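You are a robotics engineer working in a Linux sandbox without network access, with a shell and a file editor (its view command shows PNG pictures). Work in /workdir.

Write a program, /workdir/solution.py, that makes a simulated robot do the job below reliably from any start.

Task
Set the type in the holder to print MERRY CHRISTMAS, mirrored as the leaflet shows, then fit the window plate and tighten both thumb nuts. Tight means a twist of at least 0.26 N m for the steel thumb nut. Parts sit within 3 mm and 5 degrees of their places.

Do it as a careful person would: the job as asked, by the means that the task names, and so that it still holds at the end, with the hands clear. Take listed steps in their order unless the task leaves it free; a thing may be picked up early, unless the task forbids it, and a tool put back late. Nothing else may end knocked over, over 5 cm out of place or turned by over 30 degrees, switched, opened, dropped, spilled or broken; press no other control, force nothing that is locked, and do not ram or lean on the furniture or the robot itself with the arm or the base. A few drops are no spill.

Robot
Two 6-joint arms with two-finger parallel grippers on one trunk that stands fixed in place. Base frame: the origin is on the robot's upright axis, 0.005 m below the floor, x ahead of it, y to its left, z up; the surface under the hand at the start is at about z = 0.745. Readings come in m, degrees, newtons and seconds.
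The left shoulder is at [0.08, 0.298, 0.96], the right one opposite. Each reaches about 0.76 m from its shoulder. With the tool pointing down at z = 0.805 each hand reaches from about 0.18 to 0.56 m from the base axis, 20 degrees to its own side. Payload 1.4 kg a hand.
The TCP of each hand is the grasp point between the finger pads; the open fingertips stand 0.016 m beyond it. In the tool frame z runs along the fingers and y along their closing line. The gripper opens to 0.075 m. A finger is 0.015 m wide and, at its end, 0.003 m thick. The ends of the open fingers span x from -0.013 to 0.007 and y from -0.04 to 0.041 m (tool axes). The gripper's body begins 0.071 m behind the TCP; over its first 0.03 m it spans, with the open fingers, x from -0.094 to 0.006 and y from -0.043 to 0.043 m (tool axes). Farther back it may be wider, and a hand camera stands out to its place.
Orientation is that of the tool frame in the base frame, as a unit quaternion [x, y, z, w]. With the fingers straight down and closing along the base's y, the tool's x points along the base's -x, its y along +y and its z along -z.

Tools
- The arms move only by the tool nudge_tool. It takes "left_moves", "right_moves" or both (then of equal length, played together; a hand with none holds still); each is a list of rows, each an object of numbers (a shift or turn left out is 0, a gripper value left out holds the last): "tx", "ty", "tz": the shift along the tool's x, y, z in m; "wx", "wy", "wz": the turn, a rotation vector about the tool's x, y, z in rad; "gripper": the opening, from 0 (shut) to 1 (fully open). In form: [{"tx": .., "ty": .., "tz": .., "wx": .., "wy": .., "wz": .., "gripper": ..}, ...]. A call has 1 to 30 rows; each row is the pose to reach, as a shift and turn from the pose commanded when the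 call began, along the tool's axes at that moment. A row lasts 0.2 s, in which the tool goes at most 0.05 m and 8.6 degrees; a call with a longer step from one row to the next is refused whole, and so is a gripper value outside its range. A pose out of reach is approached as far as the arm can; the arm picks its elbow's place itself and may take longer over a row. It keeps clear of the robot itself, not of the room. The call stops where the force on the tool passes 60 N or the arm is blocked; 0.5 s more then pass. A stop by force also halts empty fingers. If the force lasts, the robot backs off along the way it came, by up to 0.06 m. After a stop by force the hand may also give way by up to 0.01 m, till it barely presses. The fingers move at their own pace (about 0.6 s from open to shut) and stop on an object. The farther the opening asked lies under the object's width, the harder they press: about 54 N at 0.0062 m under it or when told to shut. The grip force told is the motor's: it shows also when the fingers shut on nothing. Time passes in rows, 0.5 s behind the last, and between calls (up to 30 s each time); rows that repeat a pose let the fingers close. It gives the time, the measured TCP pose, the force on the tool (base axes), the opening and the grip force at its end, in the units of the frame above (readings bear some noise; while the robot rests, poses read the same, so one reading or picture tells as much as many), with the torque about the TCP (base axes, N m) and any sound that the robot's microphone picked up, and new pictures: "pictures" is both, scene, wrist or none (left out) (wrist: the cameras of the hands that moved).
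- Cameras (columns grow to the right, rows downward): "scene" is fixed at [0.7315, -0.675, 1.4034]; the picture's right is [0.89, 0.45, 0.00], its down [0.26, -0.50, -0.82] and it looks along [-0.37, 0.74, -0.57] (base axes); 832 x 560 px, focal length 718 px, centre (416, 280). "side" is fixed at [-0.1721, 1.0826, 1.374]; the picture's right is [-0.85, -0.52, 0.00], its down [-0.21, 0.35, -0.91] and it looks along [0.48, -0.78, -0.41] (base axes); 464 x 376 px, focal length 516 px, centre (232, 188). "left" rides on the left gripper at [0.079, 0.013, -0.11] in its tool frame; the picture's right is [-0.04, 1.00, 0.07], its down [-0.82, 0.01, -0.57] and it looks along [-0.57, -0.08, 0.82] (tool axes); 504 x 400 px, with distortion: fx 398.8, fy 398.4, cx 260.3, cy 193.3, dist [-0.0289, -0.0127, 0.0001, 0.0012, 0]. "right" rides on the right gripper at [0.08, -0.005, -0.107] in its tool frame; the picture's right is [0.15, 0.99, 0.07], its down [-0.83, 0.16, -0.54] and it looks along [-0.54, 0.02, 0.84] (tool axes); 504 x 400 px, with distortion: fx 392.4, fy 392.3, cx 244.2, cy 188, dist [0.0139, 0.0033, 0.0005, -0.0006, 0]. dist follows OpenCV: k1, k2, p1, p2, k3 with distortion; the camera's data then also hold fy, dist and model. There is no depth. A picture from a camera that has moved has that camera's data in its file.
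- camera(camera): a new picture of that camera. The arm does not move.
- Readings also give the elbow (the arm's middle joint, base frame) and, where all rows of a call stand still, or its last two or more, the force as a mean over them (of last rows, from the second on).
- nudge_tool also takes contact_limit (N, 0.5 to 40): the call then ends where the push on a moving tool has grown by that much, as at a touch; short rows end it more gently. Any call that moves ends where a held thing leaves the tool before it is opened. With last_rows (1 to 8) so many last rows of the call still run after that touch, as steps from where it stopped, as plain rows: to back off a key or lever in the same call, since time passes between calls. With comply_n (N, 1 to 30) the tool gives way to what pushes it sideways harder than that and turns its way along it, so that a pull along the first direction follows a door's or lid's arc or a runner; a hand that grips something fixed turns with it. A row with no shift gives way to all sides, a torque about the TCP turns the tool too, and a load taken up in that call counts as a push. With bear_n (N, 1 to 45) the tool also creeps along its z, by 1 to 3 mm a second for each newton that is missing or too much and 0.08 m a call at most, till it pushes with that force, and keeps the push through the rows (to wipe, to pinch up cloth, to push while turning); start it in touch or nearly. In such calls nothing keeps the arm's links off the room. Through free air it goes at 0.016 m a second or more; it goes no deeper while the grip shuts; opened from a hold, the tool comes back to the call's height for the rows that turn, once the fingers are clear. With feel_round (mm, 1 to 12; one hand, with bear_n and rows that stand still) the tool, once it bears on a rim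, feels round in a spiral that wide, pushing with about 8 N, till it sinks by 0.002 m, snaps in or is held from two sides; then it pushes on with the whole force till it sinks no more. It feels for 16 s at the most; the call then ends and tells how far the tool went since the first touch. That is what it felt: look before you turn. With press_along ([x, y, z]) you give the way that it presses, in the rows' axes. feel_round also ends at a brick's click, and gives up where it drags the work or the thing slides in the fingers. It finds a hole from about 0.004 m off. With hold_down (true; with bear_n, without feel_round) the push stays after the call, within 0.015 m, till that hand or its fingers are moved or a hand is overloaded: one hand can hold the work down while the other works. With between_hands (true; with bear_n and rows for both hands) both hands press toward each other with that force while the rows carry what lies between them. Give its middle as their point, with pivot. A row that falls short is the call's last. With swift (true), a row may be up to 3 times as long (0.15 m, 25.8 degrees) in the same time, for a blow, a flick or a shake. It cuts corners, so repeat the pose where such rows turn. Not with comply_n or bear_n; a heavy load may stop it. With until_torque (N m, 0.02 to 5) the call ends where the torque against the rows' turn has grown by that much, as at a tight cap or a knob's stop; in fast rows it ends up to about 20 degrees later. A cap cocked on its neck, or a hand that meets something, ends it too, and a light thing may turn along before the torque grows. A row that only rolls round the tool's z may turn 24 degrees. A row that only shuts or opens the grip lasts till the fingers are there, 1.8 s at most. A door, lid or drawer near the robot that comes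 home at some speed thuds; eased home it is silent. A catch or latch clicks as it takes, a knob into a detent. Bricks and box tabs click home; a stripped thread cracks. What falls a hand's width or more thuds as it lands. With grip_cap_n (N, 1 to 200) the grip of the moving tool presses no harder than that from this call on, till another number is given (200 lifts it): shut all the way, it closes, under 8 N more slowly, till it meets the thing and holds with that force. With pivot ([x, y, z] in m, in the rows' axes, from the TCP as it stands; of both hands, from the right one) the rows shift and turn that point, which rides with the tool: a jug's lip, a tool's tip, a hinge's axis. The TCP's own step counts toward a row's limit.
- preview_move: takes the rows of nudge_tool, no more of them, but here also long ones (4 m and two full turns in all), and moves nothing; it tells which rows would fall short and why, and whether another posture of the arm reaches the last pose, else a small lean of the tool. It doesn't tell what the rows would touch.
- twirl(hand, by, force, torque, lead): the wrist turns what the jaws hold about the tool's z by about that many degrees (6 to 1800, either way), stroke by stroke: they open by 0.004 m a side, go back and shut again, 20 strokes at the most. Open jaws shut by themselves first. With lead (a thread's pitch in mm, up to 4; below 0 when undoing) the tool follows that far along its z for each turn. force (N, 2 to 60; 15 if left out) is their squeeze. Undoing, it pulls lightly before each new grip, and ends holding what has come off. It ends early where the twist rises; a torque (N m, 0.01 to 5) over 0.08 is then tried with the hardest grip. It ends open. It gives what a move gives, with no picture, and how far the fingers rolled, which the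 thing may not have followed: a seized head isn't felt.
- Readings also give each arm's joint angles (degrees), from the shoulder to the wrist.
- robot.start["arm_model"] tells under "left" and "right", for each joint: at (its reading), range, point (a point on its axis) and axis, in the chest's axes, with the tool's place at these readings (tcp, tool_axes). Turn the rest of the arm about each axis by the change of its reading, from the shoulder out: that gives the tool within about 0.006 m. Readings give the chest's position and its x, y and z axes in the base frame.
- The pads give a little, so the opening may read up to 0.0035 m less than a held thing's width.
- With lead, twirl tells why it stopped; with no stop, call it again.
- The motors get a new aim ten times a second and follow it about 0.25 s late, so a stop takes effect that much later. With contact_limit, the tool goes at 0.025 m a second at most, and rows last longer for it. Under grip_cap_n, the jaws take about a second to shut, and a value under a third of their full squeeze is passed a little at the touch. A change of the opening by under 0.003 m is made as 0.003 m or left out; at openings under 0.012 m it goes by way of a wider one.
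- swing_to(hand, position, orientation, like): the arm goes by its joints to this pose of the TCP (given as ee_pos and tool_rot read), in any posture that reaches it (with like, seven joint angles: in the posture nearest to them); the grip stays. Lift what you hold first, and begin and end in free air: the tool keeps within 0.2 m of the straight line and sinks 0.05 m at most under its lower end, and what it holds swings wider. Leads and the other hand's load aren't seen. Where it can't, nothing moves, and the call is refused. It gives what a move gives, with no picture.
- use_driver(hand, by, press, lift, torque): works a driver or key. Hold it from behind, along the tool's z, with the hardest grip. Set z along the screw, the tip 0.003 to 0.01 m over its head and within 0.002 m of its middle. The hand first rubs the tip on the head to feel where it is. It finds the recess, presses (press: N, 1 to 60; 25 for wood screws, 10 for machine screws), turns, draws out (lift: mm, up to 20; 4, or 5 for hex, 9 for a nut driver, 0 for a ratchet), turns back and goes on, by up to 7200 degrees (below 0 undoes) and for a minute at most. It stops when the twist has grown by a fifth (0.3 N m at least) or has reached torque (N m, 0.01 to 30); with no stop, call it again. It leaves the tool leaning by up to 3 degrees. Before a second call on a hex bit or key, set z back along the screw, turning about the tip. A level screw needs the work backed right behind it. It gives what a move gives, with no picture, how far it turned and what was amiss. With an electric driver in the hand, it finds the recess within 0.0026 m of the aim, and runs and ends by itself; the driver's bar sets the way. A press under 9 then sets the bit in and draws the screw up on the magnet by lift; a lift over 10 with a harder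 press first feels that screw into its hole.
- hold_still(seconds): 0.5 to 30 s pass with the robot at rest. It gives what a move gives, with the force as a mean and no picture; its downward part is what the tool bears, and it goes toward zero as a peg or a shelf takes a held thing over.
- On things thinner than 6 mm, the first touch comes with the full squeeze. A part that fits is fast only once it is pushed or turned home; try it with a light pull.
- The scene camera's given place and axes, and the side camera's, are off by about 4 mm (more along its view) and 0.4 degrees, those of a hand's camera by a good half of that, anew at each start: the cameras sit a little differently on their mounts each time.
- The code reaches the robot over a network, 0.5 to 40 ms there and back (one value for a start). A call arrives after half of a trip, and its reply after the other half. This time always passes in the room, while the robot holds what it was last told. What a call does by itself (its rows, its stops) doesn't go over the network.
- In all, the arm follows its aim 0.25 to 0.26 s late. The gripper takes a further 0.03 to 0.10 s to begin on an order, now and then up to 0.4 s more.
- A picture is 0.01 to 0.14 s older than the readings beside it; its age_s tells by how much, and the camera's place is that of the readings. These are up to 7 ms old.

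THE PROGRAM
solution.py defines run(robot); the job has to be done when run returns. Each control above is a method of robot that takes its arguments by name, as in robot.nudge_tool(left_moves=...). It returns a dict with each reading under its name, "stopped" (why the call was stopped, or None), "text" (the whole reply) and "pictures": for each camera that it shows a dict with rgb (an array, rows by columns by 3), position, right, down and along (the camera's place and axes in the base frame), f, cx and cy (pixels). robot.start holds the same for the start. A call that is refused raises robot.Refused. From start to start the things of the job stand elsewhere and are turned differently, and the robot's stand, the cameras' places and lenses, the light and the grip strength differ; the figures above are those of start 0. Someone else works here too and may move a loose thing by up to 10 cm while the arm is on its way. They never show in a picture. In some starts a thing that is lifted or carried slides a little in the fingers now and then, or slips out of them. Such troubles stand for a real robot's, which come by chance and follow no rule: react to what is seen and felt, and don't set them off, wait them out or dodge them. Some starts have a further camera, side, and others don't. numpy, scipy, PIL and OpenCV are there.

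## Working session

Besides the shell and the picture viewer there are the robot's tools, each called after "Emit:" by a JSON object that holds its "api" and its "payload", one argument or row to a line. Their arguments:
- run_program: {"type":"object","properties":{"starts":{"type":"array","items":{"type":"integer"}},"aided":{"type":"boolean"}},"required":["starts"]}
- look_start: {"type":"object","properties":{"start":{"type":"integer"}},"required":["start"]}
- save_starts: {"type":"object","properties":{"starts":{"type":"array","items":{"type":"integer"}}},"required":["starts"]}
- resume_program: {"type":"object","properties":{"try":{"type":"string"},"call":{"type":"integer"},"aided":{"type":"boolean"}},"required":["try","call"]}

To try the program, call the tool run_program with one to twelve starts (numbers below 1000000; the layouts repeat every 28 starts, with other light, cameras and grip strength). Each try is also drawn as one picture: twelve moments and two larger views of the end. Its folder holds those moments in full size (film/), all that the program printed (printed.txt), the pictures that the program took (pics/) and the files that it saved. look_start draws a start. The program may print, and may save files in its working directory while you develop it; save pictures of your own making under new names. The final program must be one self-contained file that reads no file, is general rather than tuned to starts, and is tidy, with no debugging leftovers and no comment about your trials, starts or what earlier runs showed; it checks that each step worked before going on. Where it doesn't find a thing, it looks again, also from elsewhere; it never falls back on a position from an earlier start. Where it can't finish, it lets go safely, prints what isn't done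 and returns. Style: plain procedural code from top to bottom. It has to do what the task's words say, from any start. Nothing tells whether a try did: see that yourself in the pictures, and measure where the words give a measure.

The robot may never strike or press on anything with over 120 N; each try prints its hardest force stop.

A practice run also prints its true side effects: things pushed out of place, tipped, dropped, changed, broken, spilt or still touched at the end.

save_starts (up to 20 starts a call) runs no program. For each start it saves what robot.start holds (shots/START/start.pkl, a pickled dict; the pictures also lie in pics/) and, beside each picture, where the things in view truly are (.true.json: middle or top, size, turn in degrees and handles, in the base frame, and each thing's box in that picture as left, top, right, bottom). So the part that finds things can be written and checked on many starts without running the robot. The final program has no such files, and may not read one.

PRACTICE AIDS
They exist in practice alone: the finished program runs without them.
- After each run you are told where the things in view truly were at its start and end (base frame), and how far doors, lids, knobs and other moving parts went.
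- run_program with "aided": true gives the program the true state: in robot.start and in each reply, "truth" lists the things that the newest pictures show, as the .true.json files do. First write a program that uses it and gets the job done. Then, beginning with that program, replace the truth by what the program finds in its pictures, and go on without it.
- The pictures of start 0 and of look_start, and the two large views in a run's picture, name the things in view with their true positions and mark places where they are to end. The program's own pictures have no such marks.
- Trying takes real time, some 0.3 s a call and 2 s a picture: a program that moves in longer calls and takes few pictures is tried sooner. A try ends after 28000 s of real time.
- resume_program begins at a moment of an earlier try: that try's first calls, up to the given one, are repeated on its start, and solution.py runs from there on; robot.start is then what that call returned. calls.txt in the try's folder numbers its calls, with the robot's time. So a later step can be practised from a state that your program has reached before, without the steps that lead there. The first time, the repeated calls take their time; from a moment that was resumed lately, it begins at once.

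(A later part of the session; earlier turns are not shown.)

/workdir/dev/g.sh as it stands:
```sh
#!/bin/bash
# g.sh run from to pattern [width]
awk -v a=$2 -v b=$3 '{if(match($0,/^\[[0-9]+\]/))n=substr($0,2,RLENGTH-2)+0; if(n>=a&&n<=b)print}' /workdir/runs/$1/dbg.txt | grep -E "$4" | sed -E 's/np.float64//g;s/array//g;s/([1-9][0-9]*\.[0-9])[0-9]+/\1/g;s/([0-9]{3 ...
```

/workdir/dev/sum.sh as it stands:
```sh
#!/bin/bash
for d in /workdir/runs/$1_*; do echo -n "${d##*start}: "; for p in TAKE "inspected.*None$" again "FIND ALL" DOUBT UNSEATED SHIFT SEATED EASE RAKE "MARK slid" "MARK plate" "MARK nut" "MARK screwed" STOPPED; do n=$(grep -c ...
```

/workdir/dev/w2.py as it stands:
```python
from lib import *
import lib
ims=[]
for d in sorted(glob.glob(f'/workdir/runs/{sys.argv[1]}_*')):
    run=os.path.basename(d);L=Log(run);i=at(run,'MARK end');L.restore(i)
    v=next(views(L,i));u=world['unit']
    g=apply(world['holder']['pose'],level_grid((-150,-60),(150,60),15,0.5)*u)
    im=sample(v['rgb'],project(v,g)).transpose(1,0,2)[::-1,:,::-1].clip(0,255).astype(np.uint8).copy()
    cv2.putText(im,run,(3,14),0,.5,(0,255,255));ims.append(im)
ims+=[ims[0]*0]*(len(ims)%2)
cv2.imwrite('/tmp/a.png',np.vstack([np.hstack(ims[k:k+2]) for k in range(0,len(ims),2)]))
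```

Emit:
{"api": "run_program", "payload": {
  "starts": [159,160,161,162,163,164,165,166,167,168],
  "aided": true
}}

```text
start 159: the program ran to its end; ended at 2666 s after 1379 calls; force stops 0; side effects: none; picture: runs/052_start159/film.png
truly, at the start (base frame, m): wooden type holder middle [0.511, 0.009, 0.762], turned -79.0 degrees; snowflake type block middle [0.444, -0.042, 0.758], turned -5.0 degrees; letter m type block middle [0.468, -0.318, 0.753], turned 20.0 degrees; letter e type block middle [0.591, -0.146, 0.758], turned 136.0 degrees; letter r type block middle [0.299, 0.08, 0.75], turned -52.0 degrees; letter r type block middle [0.382, -0.103, 0.75], turned 8.0 degrees; letter y type block middle [0.328, -0.196, 0.75], turned -136.0 degrees; snowflake type block middle [0.363, 0.027, 0.75], turned 86.0 degrees; letter c type block middle [0.4, 0.137, 0.758], turned 93.0 degrees; letter h type block middle [0.375, 0.226, 0.758], turned -51.0 degrees; letter r type block middle [0.23, 0.146, 0.75], turned -70.0 degrees; letter i type block middle [0.28, -0.191, 0.75], turned 140.0 degrees; letter s type block middle [0.376, -0.061, 0.75], turned 92.0 degrees; letter t type block middle [0.413, -0.343, 0.75], turned -13.0 degrees; letter m type block middle [0.536, -0.278, 0.758], turned -92.0 degrees; letter a type block middle [0.452, 0.254, 0.758], turned 47.0 degrees
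truly, at the end (base frame, m): wooden type holder middle [0.414, -0.004, 0.762], turned -85.0 degrees; snowflake type block middle [0.439, -0.052, 0.77], turned -85.0 degrees; letter m type block middle [0.392, 0.029, 0.77], turned -85.0 degrees; letter e type block middle [0.436, -0.019, 0.77], turned -85.0 degrees; letter r type block middle [0.397, -0.04, 0.77], turned -85.0 degrees; letter r type block middle [0.433, 0.015, 0.77], turned -85.0 degrees; letter y type block middle [0.431, 0.031, 0.77], turned -85.0 degrees; snowflake type block middle [0.43, 0.048, 0.77], turned 95.0 degrees; letter c type block middle [0.4, -0.072, 0.77], turned -85.0 degrees; letter h type block middle [0.399, -0.056, 0.77], turned -85.0 degrees; letter r type block middle [0.434, -0.002, 0.77], turned -85.0 degrees; letter i type block middle [0.396, -0.023, 0.77], turned 95.0 degrees; letter s type block middle [0.389, 0.061, 0.77], turned -85.0 degrees; letter t type block middle [0.393, 0.012, 0.77], turned -85.0 degrees; letter m type block middle [0.437, -0.036, 0.77], turned -85.0 degrees; letter a type block middle [0.39, 0.045, 0.77], turned -85.0 degrees
Done: finding the parts
Done: setting the type
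Done: fitting the plate
Twist read at the nuts: 0.66 N m and 0.59 N m
Done: tightening the thumb nuts
[[0.59, 0.66], [0.59, 0.59]]
undo left 0.79 0.86 0.81 0.84 w24 dz2.8
undo right 0.89 0.90 0.94 0.66 w23 dz0.5
real 3937 cpu 62 MB 235

start 160: the program ran to its end; ended at 2812 s after 1421 calls; force stops 0; side effects: none; picture: runs/052_start160/film.png
truly, at the start (base frame, m): wooden type holder middle [0.566, -0.152, 0.77], turned -98.0 degrees; snowflake type block middle [0.418, 0.001, 0.752], turned -49.0 degrees; letter m type block middle [0.389, -0.255, 0.754], turned -115.0 degrees; letter e type block middle [0.672, 0.092, 0.766], turned -110.0 degrees; letter r type block middle [0.36, 0.149, 0.758], turned 80.0 degrees; letter r type block middle [0.399, -0.491, 0.758], turned -139.0 degrees; letter y type block middle [0.535, -0.338, 0.766], turned -153.0 degrees; snowflake type block middle [0.44, 0.152, 0.758], turned -95.0 degrees; letter c type block middle [0.462, -0.095, 0.766], turned 103.0 degrees; letter h type block middle [0.479, -0.389, 0.766], turned 5.0 degrees; letter r type block middle [0.534, 0.163, 0.766], turned 158.0 degrees; letter i type block middle [0.349, -0.143, 0.758], turned 148.0 degrees; letter s type block middle [0.394, -0.038, 0.758], turned 163.0 degrees; letter t type block middle [0.392, -0.203, 0.758], turned 23.0 degrees; letter m type block middle [0.657, -0.426, 0.766], turned -169.0 degrees; letter a type block middle [0.745, 0.128, 0.766], turned 34.0 degrees
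truly, at the end (base frame, m): wooden type holder middle [0.384, 0.004, 0.762], turned -91.0 degrees; snowflake type block middle [0.405, 0.053, 0.77], turned -91.0 degrees; letter m type block middle [0.365, 0.039, 0.77], turned -92.0 degrees; letter e type block middle [0.403, -0.015, 0.77], turned -91.0 degrees; letter r type block middle [0.404, 0.02, 0.77], turned -92.0 degrees; letter r type block middle [0.404, 0.003, 0.77], turned -91.0 degrees; letter y type block middle [0.405, 0.037, 0.77], turned -92.0 degrees; snowflake type block middle [0.403, -0.048, 0.77], turned -91.0 degrees; letter c type block middle [0.362, -0.063, 0.77], turned -91.0 degrees; letter h type block middle [0.363, -0.047, 0.77], turned -91.0 degrees; letter r type block middle [0.363, -0.031, 0.77], turned -91.0 degrees; letter i type block middle [0.363, -0.014, 0.77], turned 89.0 degrees; letter s type block middle [0.366, 0.071, 0.77], turned -91.0 degrees; letter t type block middle [0.364, 0.022, 0.77], turned -92.0 degrees; letter m type block middle [0.403, -0.031, 0.77], turned -91.0 degrees; letter a type block middle [0.365, 0.055, 0.77], turned -91.0 degrees
Done: finding the parts
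Done: setting the type
Done: fitting the plate
Twist read at the nuts: 0.65 N m and 0.66 N m
Done: tightening the thumb nuts
[[0.56, 0.59, 0.65], [0.61, 0.66]]
undo left 0.66 0.73 0.79 0.93 w24 dz0.6
undo right 0.74 0.72 0.67 0.75 w24 dz0.1
real 3747 cpu 68 MB 283

start 161: the program ran to its end; ended at 2644 s after 1370 calls; force stops 0; side effects: none; picture: runs/052_start161/film.png
truly, at the start (base frame, m): wooden type holder middle [0.542, -0.008, 0.76], turned -76.0 degrees; snowflake type block middle [0.332, 0.225, 0.748], turned -140.0 degrees; letter m type block middle [0.48, -0.168, 0.756], turned 128.0 degrees; letter e type block middle [0.474, 0.202, 0.756], turned -173.0 degrees; letter r type block middle [0.334, -0.004, 0.748], turned -157.0 degrees; letter r type block middle [0.46, -0.233, 0.742], turned 33.0 degrees; letter y type block middle [0.735, -0.225, 0.756], turned 34.0 degrees; snowflake type block middle [0.374, -0.052, 0.748], turned -3.0 degrees; letter c type block middle [0.555, 0.244, 0.756], turned -153.0 degrees; letter h type block middle [0.53, -0.398, 0.745], turned 171.0 degrees; letter r type block middle [0.391, 0.026, 0.745], turned -72.0 degrees; letter i type block middle [0.35, -0.099, 0.748], turned 101.0 degrees; letter s type block middle [0.281, 0.081, 0.748], turned 159.0 degrees; letter t type block middle [0.447, -0.105, 0.751], turned 112.0 degrees; letter m type block middle [0.55, 0.154, 0.756], turned -163.0 degrees; letter a type block middle [0.55, -0.33, 0.756], turned 73.0 degrees
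truly, at the end (base frame, m): wooden type holder middle [0.364, -0.004, 0.752], turned -76.0 degrees; snowflake type block middle [0.396, -0.049, 0.761], turned 104.0 degrees; letter m type block middle [0.392, -0.032, 0.761], turned -76.0 degrees; letter e type block middle [0.388, -0.016, 0.761], turned -77.0 degrees; letter r type block middle [0.384, 0.0, 0.761], turned -77.0 degrees; letter r type block middle [0.352, -0.042, 0.761], turned -76.0 degrees; letter y type block middle [0.376, 0.035, 0.761], turned -76.0 degrees; snowflake type block middle [0.372, 0.051, 0.761], turned 104.0 degrees; letter c type block middle [0.36, -0.075, 0.761], turned -76.0 degrees; letter h type block middle [0.356, -0.058, 0.761], turned -76.0 degrees; letter r type block middle [0.38, 0.019, 0.761], turned -76.0 degrees; letter i type block middle [0.348, -0.026, 0.761], turned -76.0 degrees; letter s type block middle [0.328, 0.058, 0.761], turned -76.0 degrees; letter t type block middle [0.339, 0.008, 0.761], turned -76.0 degrees; letter m type block middle [0.336, 0.025, 0.761], turned -76.0 degrees; letter a type block middle [0.331, 0.042, 0.761], turned -76.0 degrees
Done: finding the parts
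Done: setting the type
Done: fitting the plate
Twist read at the nuts: 0.67 N m and 0.61 N m
Done: tightening the thumb nuts
[[0.61, 0.67], [0.62, 0.61]]
undo left 0.74 0.82 0.89 0.89 w24 dz-0.1
undo right 0.78 0.94 0.85 0.82 w24 dz0.2
real 3472 cpu 65 MB 252

start 162: the program ran to its end; ended at 2514 s after 1332 calls; force stops 0; side effects: none; picture: runs/052_start162/film.png
truly, at the start (base frame, m): wooden type holder middle [0.565, -0.162, 0.758], turned -88.0 degrees; snowflake type block middle [0.639, -0.336, 0.754], turned -158.0 degrees; letter m type block middle [0.433, -0.102, 0.746], turned -45.0 degrees; letter e type block middle [0.536, -0.435, 0.754], turned 69.0 degrees; letter r type block middle [0.351, 0.155, 0.746], turned 50.0 degrees; letter r type block middle [0.567, 0.032, 0.754], turned 37.0 degrees; letter y type block middle [0.365, -0.439, 0.746], turned 82.0 degrees; snowflake type block middle [0.394, -0.093, 0.746], turned -9.0 degrees; letter c type block middle [0.665, 0.225, 0.746], turned -150.0 degrees; letter h type block middle [0.353, -0.086, 0.746], turned -162.0 degrees; letter r type block middle [0.416, 0.159, 0.746], turned -164.0 degrees; letter i type block middle [0.37, -0.282, 0.746], turned 142.0 degrees; letter s type block middle [0.345, -0.022, 0.746], turned 136.0 degrees; letter t type block middle [0.418, -0.328, 0.746], turned -20.0 degrees; letter m type block middle [0.425, -0.032, 0.746], turned -63.0 degrees; letter a type block middle [0.482, -0.186, 0.754], turned 174.0 degrees
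truly, at the end (base frame, m): wooden type holder middle [0.401, -0.003, 0.75], turned -95.0 degrees; snowflake type block middle [0.426, 0.047, 0.759], turned -95.0 degrees; letter m type block middle [0.419, -0.04, 0.759], turned -95.0 degrees; letter e type block middle [0.42, -0.023, 0.759], turned -95.0 degrees; letter r type block middle [0.423, 0.012, 0.759], turned -95.0 degrees; letter r type block middle [0.422, -0.005, 0.759], turned -95.0 degrees; letter y type block middle [0.425, 0.03, 0.759], turned -95.0 degrees; snowflake type block middle [0.417, -0.057, 0.759], turned -95.0 degrees; letter c type block middle [0.374, -0.071, 0.759], turned -95.0 degrees; letter h type block middle [0.375, -0.054, 0.759], turned -95.0 degrees; letter r type block middle [0.377, -0.037, 0.759], turned -95.0 degrees; letter i type block middle [0.379, -0.02, 0.759], turned -95.0 degrees; letter s type block middle [0.386, 0.067, 0.759], turned -95.0 degrees; letter t type block middle [0.381, 0.016, 0.759], turned -94.0 degrees; letter m type block middle [0.383, 0.033, 0.759], turned -94.0 degrees; letter a type block middle [0.384, 0.05, 0.759], turned -95.0 degrees
Done: finding the parts
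Done: setting the type
Done: fitting the plate
Twist read at the nuts: 0.62 N m and 0.48 N m
Done: tightening the thumb nuts
[[0.63, 0.62], [0.53, 0.51, 0.47, 0.48]]
undo left 0.46 0.28 0.35 0.44 w24 dz-0.2
undo right 0.33 0.47 0.40 0.35 w24 dz-0.2
real 3991 cpu 57 MB 265

start 163: the program ran to its end; ended at 2631 s after 1346 calls; force stops 0; side effects: none; picture: runs/052_start163/film.png
truly, at the start (base frame, m): wooden type holder middle [0.524, 0.083, 0.764], turned -93.0 degrees; snowflake type block middle [0.582, -0.147, 0.759], turned -156.0 degrees; letter m type block middle [0.547, 0.238, 0.759], turned 171.0 degrees; letter e type block middle [0.416, 0.157, 0.759], turned 134.0 degrees; letter r type block middle [0.368, 0.22, 0.752], turned 180.0 degrees; letter r type block middle [0.313, 0.02, 0.752], turned -127.0 degrees; letter y type block middle [0.417, -0.257, 0.752], turned -121.0 degrees; snowflake type block middle [0.461, 0.427, 0.752], turned 177.0 degrees; letter c type block middle [0.512, -0.243, 0.759], turned 90.0 degrees; letter h type block middle [0.36, 0.117, 0.749], turned 73.0 degrees; letter r type block middle [0.303, 0.068, 0.752], turned 150.0 degrees; letter i type block middle [0.403, -0.133, 0.752], turned -29.0 degrees; letter s type block middle [0.257, 0.195, 0.752], turned 1.0 degrees; letter t type block middle [0.389, 0.048, 0.755], turned 104.0 degrees; letter m type block middle [0.436, 0.025, 0.759], turned 1.0 degrees; letter a type block middle [0.624, 0.35, 0.759], turned -114.0 degrees
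truly, at the end (base frame, m): wooden type holder middle [0.347, -0.005, 0.756], turned -90.0 degrees; snowflake type block middle [0.368, 0.045, 0.765], turned -90.0 degrees; letter m type block middle [0.326, 0.03, 0.765], turned -91.0 degrees; letter e type block middle [0.367, -0.023, 0.765], turned -91.0 degrees; letter r type block middle [0.326, -0.04, 0.765], turned -91.0 degrees; letter r type block middle [0.367, 0.012, 0.765], turned -90.0 degrees; letter y type block middle [0.368, 0.029, 0.765], turned -90.0 degrees; snowflake type block middle [0.367, -0.057, 0.765], turned 90.0 degrees; letter c type block middle [0.325, -0.073, 0.765], turned -90.0 degrees; letter h type block middle [0.325, -0.057, 0.765], turned -91.0 degrees; letter r type block middle [0.367, -0.006, 0.765], turned -91.0 degrees; letter i type block middle [0.326, -0.022, 0.765], turned 90.0 degrees; letter s type block middle [0.327, 0.063, 0.765], turned -90.0 degrees; letter t type block middle [0.326, 0.013, 0.765], turned -91.0 degrees; letter m type block middle [0.367, -0.04, 0.765], turned -91.0 degrees; letter a type block middle [0.327, 0.047, 0.765], turned -90.0 degrees
Done: finding the parts
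Done: setting the type
Done: fitting the plate
Twist read at the nuts: 0.67 N m and 0.61 N m
Done: tightening the thumb nuts
[[0.61, 0.67], [0.6, 0.61]]
undo left 1.08 1.07 1.00 1.02 w24 dz0.1
undo right 0.85 0.91 0.97 0.97 w24 dz-0.2
real 3798 cpu 61 MB 281

start 164: the program ran to its end; ended at 2782 s after 1427 calls; force stops 0; side effects: none; picture: runs/052_start164/film.png
truly, at the start (base frame, m): wooden type holder middle [0.517, -0.001, 0.766], turned -97.0 degrees; snowflake type block middle [0.585, 0.161, 0.761], turned -39.0 degrees; letter m type block middle [0.357, 0.083, 0.754], turned 35.0 degrees; letter e type block middle [0.621, -0.291, 0.761], turned 119.0 degrees; letter r type block middle [0.389, 0.044, 0.747], turned 31.0 degrees; letter r type block middle [0.402, -0.38, 0.75], turned -17.0 degrees; letter y type block middle [0.355, -0.355, 0.754], turned -36.0 degrees; snowflake type block middle [0.77, 0.216, 0.761], turned -41.0 degrees; letter c type block middle [0.489, 0.268, 0.761], turned 72.0 degrees; letter h type block middle [0.442, -0.177, 0.761], turned 4.0 degrees; letter r type block middle [0.441, -0.002, 0.761], turned -15.0 degrees; letter i type block middle [0.591, 0.245, 0.761], turned -16.0 degrees; letter s type block middle [0.361, -0.249, 0.761], turned 167.0 degrees; letter t type block middle [0.486, -0.24, 0.761], turned 147.0 degrees; letter m type block middle [0.494, 0.358, 0.754], turned 79.0 degrees; letter a type block middle [0.458, 0.16, 0.761], turned -175.0 degrees
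truly, at the end (base frame, m): wooden type holder middle [0.351, 0.011, 0.759], turned -100.0 degrees; snowflake type block middle [0.364, -0.048, 0.767], turned -99.0 degrees; letter m type block middle [0.367, -0.03, 0.767], turned -99.0 degrees; letter e type block middle [0.37, -0.012, 0.767], turned -99.0 degrees; letter r type block middle [0.373, 0.006, 0.767], turned -99.0 degrees; letter r type block middle [0.323, -0.023, 0.767], turned -99.0 degrees; letter y type block middle [0.379, 0.044, 0.767], turned -100.0 degrees; snowflake type block middle [0.382, 0.062, 0.767], turned 81.0 degrees; letter c type block middle [0.317, -0.059, 0.767], turned -100.0 degrees; letter h type block middle [0.32, -0.041, 0.767], turned -99.0 degrees; letter r type block middle [0.376, 0.027, 0.767], turned -100.0 degrees; letter i type block middle [0.327, -0.003, 0.767], turned -99.0 degrees; letter s type block middle [0.342, 0.088, 0.767], turned -100.0 degrees; letter t type block middle [0.333, 0.033, 0.767], turned -100.0 degrees; letter m type block middle [0.336, 0.052, 0.767], turned -99.0 degrees; letter a type block middle [0.339, 0.07, 0.767], turned -99.0 degrees
Done: finding the parts
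Done: setting the type
A plate slipped out of the right hand
Done: fitting the plate
Twist read at the nuts: 0.76 N m and 0.63 N m
Done: tightening the thumb nuts
[[0.63, 0.76], [0.6, 0.63]]
undo left 0.94 0.80 0.83 0.93 w26 dz0.2
undo right 0.65 0.52 0.36 0.29 w26 dz0.3
real 3964 cpu 63 MB 244

start 165: the program ran to its end; ended at 3096 s after 1611 calls; force stops 0; side effects: none; picture: runs/052_start165/film.png
truly, at the start (base frame, m): wooden type holder middle [0.467, -0.178, 0.775], turned -85.0 degrees; snowflake type block middle [0.631, 0.061, 0.771], turned 137.0 degrees; letter m type block middle [0.248, -0.256, 0.764], turned -37.0 degrees; letter e type block middle [0.634, -0.024, 0.771], turned -131.0 degrees; letter r type block middle [0.45, 0.186, 0.764], turned 157.0 degrees; letter r type block middle [0.316, -0.239, 0.764], turned 62.0 degrees; letter y type block middle [0.194, -0.414, 0.764], turned 32.0 degrees; snowflake type block middle [0.374, 0.109, 0.758], turned 167.0 degrees; letter c type block middle [0.403, -0.006, 0.771], turned 19.0 degrees; letter h type block middle [0.547, -0.419, 0.771], turned -103.0 degrees; letter r type block middle [0.378, 0.189, 0.764], turned 82.0 degrees; letter i type block middle [0.343, -0.172, 0.764], turned -128.0 degrees; letter s type block middle [0.334, -0.069, 0.764], turned 111.0 degrees; letter t type block middle [0.336, -0.289, 0.764], turned 175.0 degrees; letter m type block middle [0.364, -0.045, 0.758], turned -42.0 degrees; letter a type block middle [0.364, -0.467, 0.771], turned -73.0 degrees
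truly, at the end (base frame, m): wooden type holder middle [0.437, -0.006, 0.775], turned -100.0 degrees; snowflake type block middle [0.448, -0.06, 0.784], turned 80.0 degrees; letter m type block middle [0.423, 0.031, 0.784], turned -100.0 degrees; letter e type block middle [0.454, -0.027, 0.784], turned -100.0 degrees; letter r type block middle [0.459, 0.007, 0.784], turned -100.0 degrees; letter r type block middle [0.457, -0.01, 0.784], turned -100.0 degrees; letter y type block middle [0.462, 0.024, 0.784], turned -100.0 degrees; snowflake type block middle [0.465, 0.04, 0.784], turned 80.0 degrees; letter c type block middle [0.405, -0.07, 0.784], turned -100.0 degrees; letter h type block middle [0.408, -0.053, 0.784], turned -100.0 degrees; letter r type block middle [0.411, -0.037, 0.784], turned -100.0 degrees; letter i type block middle [0.413, -0.021, 0.784], turned -100.0 degrees; letter s type block middle [0.428, 0.064, 0.784], turned -100.0 degrees; letter t type block middle [0.42, 0.015, 0.784], turned -100.0 degrees; letter m type block middle [0.451, -0.044, 0.784], turned -100.0 degrees; letter a type block middle [0.425, 0.047, 0.784], turned -100.0 degrees
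Done: finding the parts
Done: setting the type
Done: fitting the plate
A nut slipped out of the left hand
Twist read at the nuts: 0.53 N m and 0.70 N m
Done: tightening the thumb nuts
[[0.49, 0.47, 0.54, 0.53], [0.59, 0.49, 0.7]]
undo left 0.58 0.49 0.33 0.37 w23 dz0.0
undo right 0.33 0.47 0.42 0.38 w23 dz0.2
real 4721 cpu 74 MB 249

start 166: the program ran to its end; ended at 3189 s after 1679 calls; force stops 0; side effects: none; picture: runs/052_start166/film.png
truly, at the start (base frame, m): wooden type holder middle [0.516, -0.025, 0.774], turned -117.0 degrees; snowflake type block middle [0.445, 0.286, 0.762], turned 133.0 degrees; letter m type block middle [0.323, -0.344, 0.762], turned 55.0 degrees; letter e type block middle [0.674, 0.28, 0.77], turned -117.0 degrees; letter r type block middle [0.349, -0.006, 0.762], turned 11.0 degrees; letter r type block middle [0.61, -0.209, 0.77], turned 69.0 degrees; letter y type block middle [0.375, -0.292, 0.77], turned 151.0 degrees; snowflake type block middle [0.422, 0.177, 0.757], turned 148.0 degrees; letter c type block middle [0.403, -0.03, 0.77], turned -30.0 degrees; letter h type block middle [0.301, -0.1, 0.762], turned 146.0 degrees; letter r type block middle [0.386, -0.111, 0.77], turned -8.0 degrees; letter i type block middle [0.698, 0.124, 0.77], turned -138.0 degrees; letter s type block middle [0.347, 0.216, 0.762], turned 10.0 degrees; letter t type block middle [0.437, 0.062, 0.77], turned -45.0 degrees; letter m type block middle [0.291, 0.182, 0.762], turned -114.0 degrees; letter a type block middle [0.443, -0.16, 0.77], turned -110.0 degrees
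truly, at the end (base frame, m): wooden type holder middle [0.334, 0.006, 0.766], turned -102.0 degrees; snowflake type block middle [0.343, -0.046, 0.774], turned 78.0 degrees; letter m type block middle [0.322, 0.043, 0.774], turned -102.0 degrees; letter e type block middle [0.35, -0.015, 0.774], turned -102.0 degrees; letter r type block middle [0.308, -0.023, 0.774], turned -102.0 degrees; letter r type block middle [0.353, 0.003, 0.774], turned -101.0 degrees; letter y type block middle [0.36, 0.034, 0.774], turned -102.0 degrees; snowflake type block middle [0.363, 0.05, 0.774], turned 78.0 degrees; letter c type block middle [0.302, -0.054, 0.774], turned -102.0 degrees; letter h type block middle [0.305, -0.038, 0.774], turned -102.0 degrees; letter r type block middle [0.356, 0.019, 0.774], turned -102.0 degrees; letter i type block middle [0.312, -0.007, 0.774], turned 77.0 degrees; letter s type block middle [0.328, 0.074, 0.774], turned -102.0 degrees; letter t type block middle [0.319, 0.027, 0.774], turned -102.0 degrees; letter m type block middle [0.346, -0.031, 0.774], turned -102.0 degrees; letter a type block middle [0.325, 0.058, 0.774], turned -102.0 degrees
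Done: finding the parts
Done: setting the type
Done: fitting the plate
Twist read at the nuts: 0.48 N m and 0.47 N m
Done: tightening the thumb nuts
[[0.47, 0.57, 0.5, 0.33, 0.4, 0.44, 0.44, 0.48], [0.49, 0.51, 0.49, 0.47]]
undo left 0.43 0.51 0.37 0.28 w23 dz-0.4
undo right 0.42 0.41 0.32 0.45 w23 dz-0.3
real 5076 cpu 70 MB 261

start 167: the program ran to its end; ended at 2581 s after 1307 calls; force stops 0; side effects: none; picture: runs/052_start167/film.png
truly, at the start (base frame, m): wooden type holder middle [0.495, 0.003, 0.759], turned -93.0 degrees; snowflake type block middle [0.297, 0.107, 0.747], turned 123.0 degrees; letter m type block middle [0.398, 0.048, 0.754], turned 64.0 degrees; letter e type block middle [0.392, -0.296, 0.754], turned -88.0 degrees; letter r type block middle [0.403, -0.243, 0.754], turned 104.0 degrees; letter r type block middle [0.307, 0.049, 0.747], turned 19.0 degrees; letter y type block middle [0.317, -0.116, 0.747], turned -63.0 degrees; snowflake type block middle [0.422, 0.014, 0.754], turned 102.0 degrees; letter c type block middle [0.402, 0.187, 0.754], turned 114.0 degrees; letter h type block middle [0.562, -0.3, 0.754], turned -171.0 degrees; letter r type block middle [0.251, 0.037, 0.747], turned -28.0 degrees; letter i type block middle [0.211, -0.083, 0.747], turned -152.0 degrees; letter s type block middle [0.469, 0.178, 0.754], turned 139.0 degrees; letter t type block middle [0.592, 0.316, 0.754], turned 89.0 degrees; letter m type block middle [0.576, 0.158, 0.754], turned 88.0 degrees; letter a type block middle [0.403, 0.102, 0.754], turned -96.0 degrees
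truly, at the end (base frame, m): wooden type holder middle [0.407, -0.004, 0.759], turned -90.0 degrees; snowflake type block middle [0.429, -0.059, 0.768], turned 90.0 degrees; letter m type block middle [0.429, -0.041, 0.768], turned -89.0 degrees; letter e type block middle [0.429, -0.024, 0.768], turned -89.0 degrees; letter r type block middle [0.429, 0.015, 0.768], turned -90.0 degrees; letter r type block middle [0.429, -0.003, 0.768], turned -90.0 degrees; letter y type block middle [0.429, 0.033, 0.768], turned -90.0 degrees; snowflake type block middle [0.429, 0.051, 0.768], turned 90.0 degrees; letter c type block middle [0.385, -0.078, 0.768], turned -90.0 degrees; letter h type block middle [0.385, -0.06, 0.768], turned -90.0 degrees; letter r type block middle [0.385, -0.042, 0.768], turned -90.0 degrees; letter i type block middle [0.385, -0.021, 0.768], turned -88.0 degrees; letter s type block middle [0.385, 0.069, 0.768], turned -90.0 degrees; letter t type block middle [0.385, 0.015, 0.768], turned -88.0 degrees; letter m type block middle [0.385, 0.033, 0.768], turned -89.0 degrees; letter a type block middle [0.385, 0.051, 0.768], turned -89.0 degrees
Done: finding the parts
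Done: setting the type
Done: fitting the plate
Twist read at the nuts: 0.66 N m and 0.66 N m
Done: tightening the thumb nuts
[[0.59, 0.66], [0.62, 0.66]]
undo left 0.81 0.89 0.94 1.01 w26 dz-0.1
undo right 1.10 1.12 1.10 1.13 w26 dz-0.1
real 3988 cpu 63 MB 244

start 168: the program ran to its end; ended at 3645 s after 1898 calls; force stops 0; side effects: none; picture: runs/052_start168/film.png
truly, at the start (base frame, m): wooden type holder middle [0.527, 0.102, 0.771], turned -88.0 degrees; snowflake type block middle [0.42, -0.08, 0.759], turned -87.0 degrees; letter m type block middle [0.528, 0.399, 0.767], turned -105.0 degrees; letter e type block middle [0.694, 0.362, 0.763], turned -105.0 degrees; letter r type block middle [0.441, 0.468, 0.763], turned -26.0 degrees; letter r type block middle [0.518, -0.101, 0.767], turned 28.0 degrees; letter y type block middle [0.417, 0.232, 0.767], turned 169.0 degrees; snowflake type block middle [0.449, 0.024, 0.767], turned -116.0 degrees; letter c type block middle [0.59, -0.167, 0.767], turned -131.0 degrees; letter h type block middle [0.491, -0.065, 0.767], turned -107.0 degrees; letter r type block middle [0.427, 0.077, 0.767], turned 3.0 degrees; letter i type block middle [0.362, 0.049, 0.759], turned 135.0 degrees; letter s type block middle [0.321, 0.115, 0.759], turned 134.0 degrees; letter t type block middle [0.383, -0.128, 0.759], turned -110.0 degrees; letter m type block middle [0.357, 0.361, 0.759], turned -171.0 degrees; letter a type block middle [0.678, -0.041, 0.767], turned 6.0 degrees
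truly, at the end (base frame, m): wooden type holder middle [0.364, -0.013, 0.763], turned -89.0 degrees; snowflake type block middle [0.385, -0.064, 0.771], turned 91.0 degrees; letter m type block middle [0.385, -0.048, 0.771], turned -89.0 degrees; letter e type block middle [0.385, -0.031, 0.771], turned -89.0 degrees; letter r type block middle [0.384, 0.004, 0.771], turned -89.0 degrees; letter r type block middle [0.385, -0.012, 0.771], turned -90.0 degrees; letter y type block middle [0.384, 0.021, 0.771], turned -89.0 degrees; snowflake type block middle [0.384, 0.037, 0.771], turned -89.0 degrees; letter c type block middle [0.345, -0.081, 0.771], turned -89.0 degrees; letter h type block middle [0.345, -0.065, 0.771], turned -89.0 degrees; letter r type block middle [0.345, -0.048, 0.771], turned -89.0 degrees; letter i type block middle [0.344, -0.032, 0.771], turned 91.0 degrees; letter s type block middle [0.344, -0.015, 0.771], turned -89.0 degrees; letter t type block middle [0.344, 0.004, 0.771], turned -89.0 degrees; letter m type block middle [0.344, 0.02, 0.771], turned -89.0 degrees; letter a type block middle [0.344, 0.037, 0.771], turned -89.0 degrees
Done: finding the parts
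Done: setting the type
Done: fitting the plate
Twist read at the nuts: 0.61 N m and 0.61 N m
Done: tightening the thumb nuts
[[0.54, 0.59, 0.61], [0.59, 0.61]]
undo left 0.57 0.52 0.44 0.56 w23 dz0.3
undo right 0.53 0.54 0.61 0.67 w24 dz-0.3
real 4829 cpu 91 MB 336
```

```bash
cd /workdir/dev; bash sum.sh 052 | cut -c1-220; python w2.py 052; cd ..; grep -H "SAID" runs/052_*/dbg.txt | cut -c1-200 | head; for s in 168; do echo == $s; grep "TAKE\|RAKE\|FIND ALL\|FOUND\|  again" runs/052_start$s/dbg.txt | cut -c1-110 | tail -42; done
```

```text
159: TAKE=34 none=4 again=2 SHIFT=4 SEATED=16 slid=1 plate=1 nut=2 screwed=1 
160: TAKE=34 none=4 again=4 DOUBT=4 SHIFT=3 SEATED=16 RAKE=2 slid=1 plate=1 nut=2 screwed=1 STOPPED=1 
161: TAKE=35 none=5 again=3 SHIFT=1 SEATED=16 slid=1 plate=1 nut=2 screwed=1 
162: TAKE=33 DOUBT=3 SHIFT=2 SEATED=17 slid=1 plate=1 nut=2 screwed=1 
163: TAKE=35 none=4 again=1 SHIFT=1 SEATED=16 slid=1 plate=1 nut=2 screwed=1 
164: TAKE=32 again=3 SHIFT=3 SEATED=19 slid=1 plate=1 nut=2 screwed=1 STOPPED=1 
165: TAKE=36 none=7 again=4 DOUBT=6 SHIFT=2 SEATED=17 slid=1 plate=1 nut=2 screwed=1 STOPPED=1 
166: TAKE=35 none=5 again=3 SHIFT=6 SEATED=16 slid=1 plate=1 nut=2 screwed=1 
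167: TAKE=30 none=6 DOUBT=2 SHIFT=2 SEATED=16 slid=1 plate=1 nut=2 screwed=1 
168: TAKE=40 none=5 again=3 ALL=4 SHIFT=3 SEATED=16 RAKE=1 slid=1 plate=1 nut=2 screwed=1 STOPPED=1 
runs/052_start160/dbg.txt:[726] SAID nudge_tool {'stopped in row 3 (left hand)': 'the held thing left the tool; the commanded pose is now the measured one'}
runs/052_start164/dbg.txt:[880] SAID nudge_tool {'stopped in row 6 (right hand)': 'the held thing left the tool; the commanded pose is now the measured one'}
runs/052_start165/dbg.txt:[607] SAID nudge_tool {'right hand out of reach, approached as far as the arm can': "row 23 (row 23: the arm would meet the robot's body; short by 0.014 m and 4.0 degrees)"}
runs/052_start165/dbg.txt:[1097] SAID nudge_tool {'stopped in row 7 (left hand)': 'the held thing left the tool; the commanded pose is now the measured one'}
runs/052_start168/dbg.txt:[1674] SAID nudge_tool {'stopped in row 3 (right hand)': 'the held thing left the tool; the commanded pose is now the measured one'}
== 168
[235] TAKE block T [ 378.64 -128.08  754.33] right 0.0578 to [ 380. -420.  740.] lean 0.0379
[247] TAKE block H [487.45 -64.94 761.73] right 0.132 to [ 380. -300.  740.] lean 5
[259] TAKE block * [444.96  22.71 761.44] right 0.148 to [ 360. -200.  740.] lean 10
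[321] TAKE block * [ 361.67 -199.28  755.01] right 0.0979 to [378.25  52.36 753.55] lean 19.5
[345] TAKE block S [322.32 280.49 754.81] left 0.176 to [336.45  62.42 754.  ] lean 20
[371] TAKE block * [ 321.41 -361.05  754.88] right 0.192 to [390.47 -50.13 753.45] lean 19.6
[399] TAKE block C [ 585.66 -166.21  761.3 ] right 0.197 to [351.99 -69.46 754.12] lean 20.3
[423] TAKE block H [ 381.79 -300.63  753.99] right 0.137 to [349.5  -53.01 753.67] lean 19.4
[446] TAKE block R [442.07 320.32 762.36] left 0.0465 to [347.63 -37.   753.61] lean 19.6
[470] TAKE block I [322.23 502.44 754.33] left 0.0501 to [344.29 -23.5  753.78] lean 19.2
[493] TAKE block M [525.16 398.85 761.72] left 0.118 to [320. 200. 740.] lean 5
[505] TAKE block M [321.28 200.5  754.81] right 0.175 to [386.89 -34.79 753.31] lean 20
[533] TAKE block E [694.91 363.61 753.29] left 5.31 to [435.26 377.5  753.74] lean 45.8
[547] TAKE block E [437.73 377.51 763.35] left 0.511 to [382.86 -15.27 753.45] lean 18.8
[571] TAKE block Y [414.09 231.6  761.09] left 0.264 to [320. 200. 740.] lean 0.0592
[585] TAKE block Y [322.24 198.61 753.29] right 0.188 to [376.59  31.42 753.34] lean 19.1
[614] TAKE block R [437.71 468.85 756.78] left 0.733 to [320. 200. 740.] lean 12.5
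[627] TAKE block R [319.66 201.75 754.91] right 0.113 to [378.95  16.04 753.61] lean 20.8
[657] TAKE block R [514.87 -99.54 761.33] right 0.458 to [ 300. -200.  740.] lean 0.203
[700] TAKE block R [ 303.6  -198.67  753.76] left 0.142 to [380.79  -2.31 753.64] lean 19.7
[727] TAKE block A [673.73 -39.68 761.41] right -0.562 to [440. 180. 748.] lean 46
[742] TAKE block A [441.56 182.15 761.35] left 0.132 to [333.47  42.51 753.97] lean 20.3
[766] TAKE block M [354.68 361.7  752.65] left 0.272 to [320. 200. 740.] lean 0.197
[778] TAKE block M [321.66 200.42 753.59] right 0.204 to [335.66  26.05 753.88] lean 19.1
[802] TAKE block T [ 381.4  -420.56  754.6 ] right 0.0969 to [338.82  10.28 754.02] lean 19.3
[826] TAKE block S [240.61 165.04 752.91] left 0.315 to [320. 200. 740.] lean 5
[854] TAKE block S [321.96 199.9  753.29] right 0.197 to [339.    -7.59 753.93] lean 19.2
[881] TAKE plate None [646.55 142.9  756.96] left 0.797 to [480. 120. 748.] lean 24.2
[923] TAKE plate None [656.58 135.57 755.5 ] left 0.908 to [ 510. -120.  748.] lean 37.2
[940] TAKE plate None [ 510.88 -125.07  749.8 ] right 0.105 to [358.93  -3.3  784.47] lean 0.474
[971] TAKE nut None [561.05 342.17 754.28] left 0.398 to [344.04 106.72 776.85] lean 8.54e-07
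[995] TAKE nut None [741.52 -85.   754.19] right 2.59 to [ 440. -400.  740.] lean 56
[1007]   again
[1014] FIND ALL AGAIN
[1097] FIND ALL AGAIN
[1178] FIND ALL AGAIN
[1271] FIND ALL AGAIN
[1370] RAKE nut [752.72 -83.42 750.49] [  21.44   84.16  -49.26 -101.69   -2.23   80.55]
[1376]   again
[1382] TAKE nut None [730.2  -95.47 750.05] right 6.24 to [319.24 198.34 743.71] lean 54
[1396] TAKE nut None [320.35 198.52 747.16] left 1.8 to [ 300. -200.  740.] lean 5
[1411] TAKE nut None [ 304.78 -201.61  746.79] right 0.00138 to [ 373.79 -113.49  774.91] lean 8.54e-07
```

View /tmp/a.png

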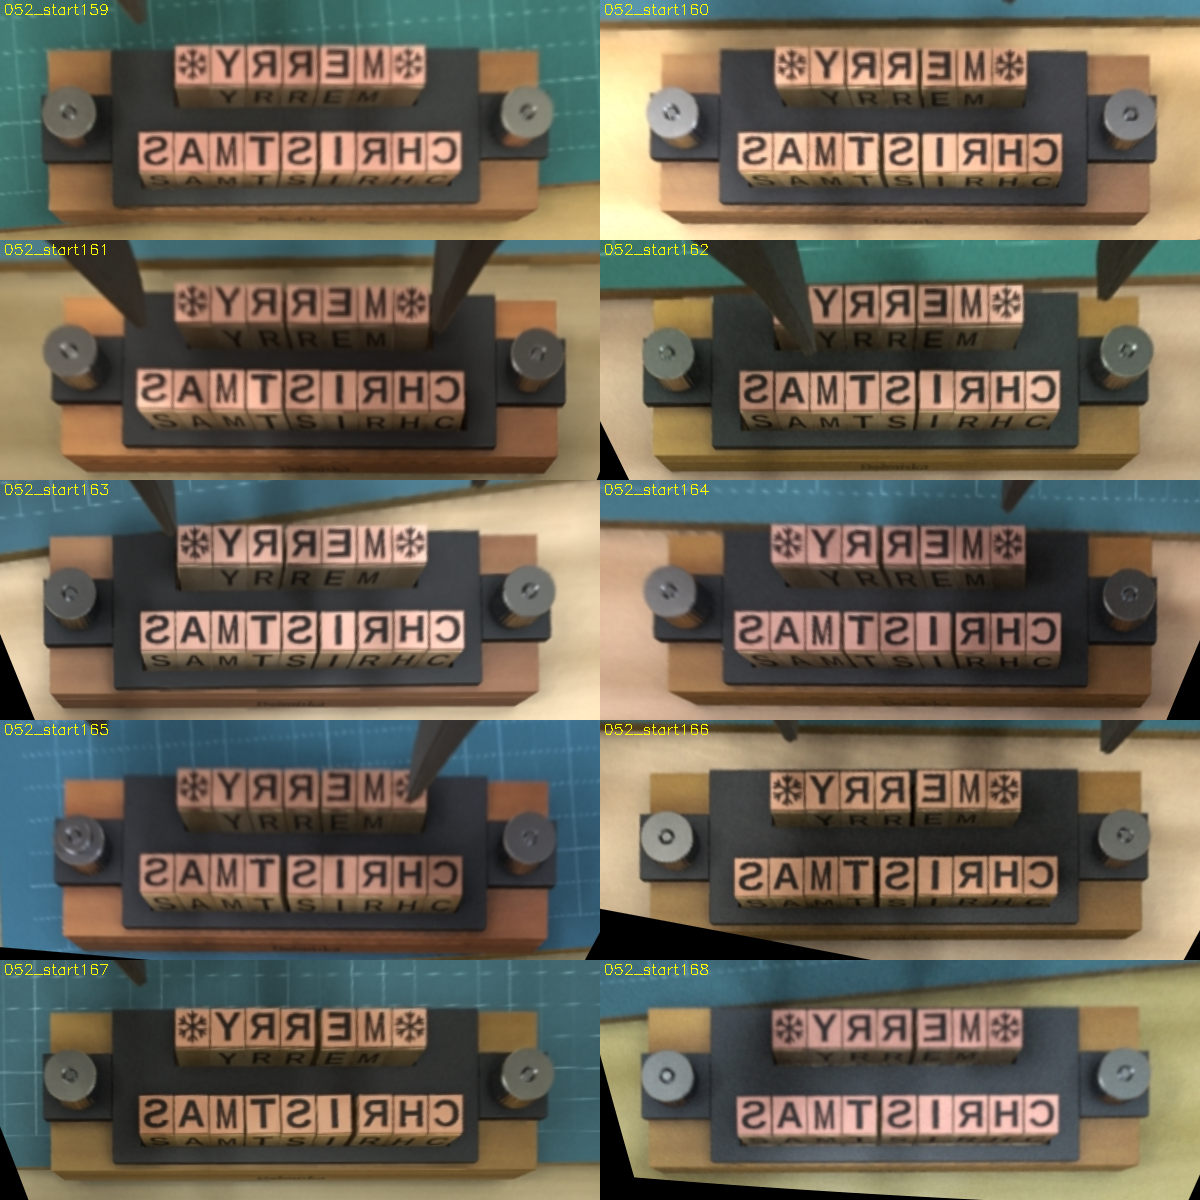

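```bash
cd /workdir/dev; bash g.sh 052_start168 995 1396 "." 150 | grep -v "steer" | grep -B1 -v "   nut \|None$" | head -60;  bash g.sh 052_start168 995 1396 "." 150 | grep -B1 "inspected \[ *7[3-9][0-9.]* *-[6-9]"; echo; bash g.sh 052_start165 1080 1180 "." 150 | grep -v steer | head -40
```

```text
[995] sight 0.67 [3.7 0.85 -2. 0.02 -0.15 -0.75]
[995] MARK nut
[995] TAKE nut None [741 -85. 754] right 2.5 to [440 -400 740] lean 56
[998] confirm nut 0.49 [0.95 -1.9 1.1 0. 0.04 -0.]
[1003] centre 0.27 -6.1
[1005] gripped 0 25
[1007] again
[1014] nut 0.67
[1014] inspected [742 -86.9 760] ('nut', None, (0.67), ([756, -84.2, 745]), (12.7))
[1014] MARK shunted
[1014] FIND ALL AGAIN
[1089] busy [0.33 0.13 0.12 0.1 0.1 0.1 0.08 0.07]
[1097] nut 0.68
[1097] inspected [736 -80. 760] ('nut', None, (0.68), ([754, -85.1, 748]), (13.4))
[1097] busy [0.13 0.12 0.1 0.1 0.1 0.08 0.08 0.07]
[1097] FIND ALL AGAIN
[1170] busy [0.41 0.09 0.08 0.08 0.07 0.07]
[1178] nut 0.68
[1178] inspected [736 -84. 760] ('nut', None, (0.68), ([755 , -85. , 746]), (13.0))
[1178] busy [0.09 0.08 0.08 0.08 0.07 0.07]
[1178] FIND ALL AGAIN
[1263] busy [0.35 0.28 0.18 0.14 0.13 0.13 0.11 0.1 0.09 0.09]
[1271] nut 0.66
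[1271] inspected [736 -84. 760] ('nut', None, (0.66), ([754, -85.7, 748]), (13.4))
[1271] busy [0.28 0.18 0.14 0.13 0.13 0.11 0.1 0.09 0.09 0.07]
[1271] FIND ALL AGAIN
[1362] busy [0.45 0.08]
[1370] nut 0.58
[1370] inspected [736 -84. 760] ('nut', None, (0.58), ([752, -83.4, 750]), (14.4))
[1370] busy [0.08]
[1370] RAKE nut [752 -83.4 750] [21.4 84.1 -49.2 -101 -2.2 80.5]
[1372] confirm nut 0.67 [0.73 -1.9 -1.4 -0.01 0.01 0.]
[1376] again
[1382] nut 0.70
[1382] inspected [753 -85.3 760] ('nut', None, (0.70), ([730 , -95.4, 750]), (17.7))
[1382] TAKE nut None [730 -95.4 750] right 6.2 to [319 198 743] lean 54
[1384] confirm nut 0.44 [-0.4 1.4 -0.52 0.01 0.08 -0.01]
[1387] centre 0.46 -2.0
[1389] gripped 23.8 25
[1392] held 0.17 [1.4 3.9 -0. -0. -0. 0.]
[1396] confirm nut 0.62 [1.1 0.19 1.1 0. 0.02 -0.]
[1396] MARK shunted
[1396] TAKE nut None [320 198 747] left 1.8 to [300 -200 740] lean 5
[1014] nut 0.67
[1014] inspected [742 -86.9 760] ('nut', None, (0.67), ([756, -84.2, 745]), (12.7))
--
[1097] nut 0.68
[1097] inspected [736 -80. 760] ('nut', None, (0.68), ([754, -85.1, 748]), (13.4))
--
[1178] nut 0.68
[1178] inspected [736 -84. 760] ('nut', None, (0.68), ([755 , -85. , 746]), (13.0))
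--
[1271] nut 0.66
[1271] inspected [736 -84. 760] ('nut', None, (0.66), ([754, -85.7, 748]), (13.4))
--
[1370] nut 0.58
[1370] inspected [736 -84. 760] ('nut', None, (0.58), ([752, -83.4, 750]), (14.4))
--
[1382] nut 0.70
[1382] inspected [753 -85.3 760] ('nut', None, (0.70), ([730 , -95.4, 750]), (17.7))

[1080] sinks [-0.86 0.56 7.4]
[1082] held 0.53 [0.35 0.79 -0.04 -0.01 -0.02 0.]
[1082] confirm holder 0.56 [-0.69 0.41 -0. -0. -0. 0.18]
[1085] sinks [-0.77 1.5 0.9]
[1090] sight 0.68 [1.3 -0.79 -2.3 0.96 -0.67 0.56]
[1090] MARK nut
[1090] TAKE nut None [580 47.0 754] left 0.38 to [360 340 740] lean 30
[1093] confirm nut 0.78 [-0.21 0.55 -0.37 -0.02 -0.04 -0.]
[1096] gripped 24.1 25.2
[1097] STOPPED stopped in row 7 (left hand): the held thing left the tool; the commanded pose is now the measured one
[1097] SAID nudge_tool {'stopped in row 7 (left hand)': 'the held thing left the tool; the commanded pose is now the measured one'}
[1097] again
[1105] nut 0.74
[1105] inspected [580 47.6 760] ('nut', None, (0.74), ([572, 79.6 , 753]), (0.02))
[1105] MARK shunted
[1105] TAKE nut None [572 79.6 753] left 0.32 to [360 340 740] lean 25
[1107] confirm nut 0.71 [-1.7 -1.5 -1.1 -0.01 -0.01 -0.]
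[1112] gripped 24.1 25.2
[1115] held 0.43 [-1.3 -0.35 -0.01 -0.01 -0.01 0.]
[1119] confirm nut 0.68 [-0.07 0.93 -0.14 -0. 0.01 -0.]
[1119] MARK shunted
[1119] TAKE nut None [359 340 745] left 0.00 to [432 106 784] lean 0
[1121] confirm nut 0.57 [1.0 -0.33 0.49 -0. 0.02 0.]
[1124] gripped 24.1 25.2
[1127] held 0.59 [-0.74 0.21 0.05 0. 0.02 -0.]
[1127] confirm holder 0.67 [2.0 0.24 2.3 0.34 0.47 0.33]
[1129] sinks [0.4 1.8 4.1]
[1133] held 0.48 [1.8 0.08 0.09 0. 0.03 -0.]
[1133] confirm holder 0.63 [-0.02 -1.4 0. -0. -0. -0.2]
[1136] sinks [0.56 2.2 8.0]
[1138] held 0.50 [-0.08 -0.02 0.09 0. 0.04 -0.]
[1138] confirm holder 0.62 [-0.08 -0.22 0.01 -0. -0. 0.09]
[1141] sinks [1.2 3.7 5.9]
[1143] held 0.33 [-3.8 0.74 -0.02 -0. 0. -0.]
[1143] confirm holder 0.63 [0.18 0.04 0.01 -0. -0. -0.05]
[1148] sinks [-0.86 -0.04 7.0]
[1150] held 0.42 [-0.29 -0.23 -0.02 -0.01 -0.01 0.]
[1150] confirm holder 0.63 [0.81 1.0 0. -0. -0. 0.13]
[1155] sinks [-0.65 -1.6 5.4]
[1157] held 0.54 [3.1 -0.49 -0.01 0. -0.01 -0.]
```

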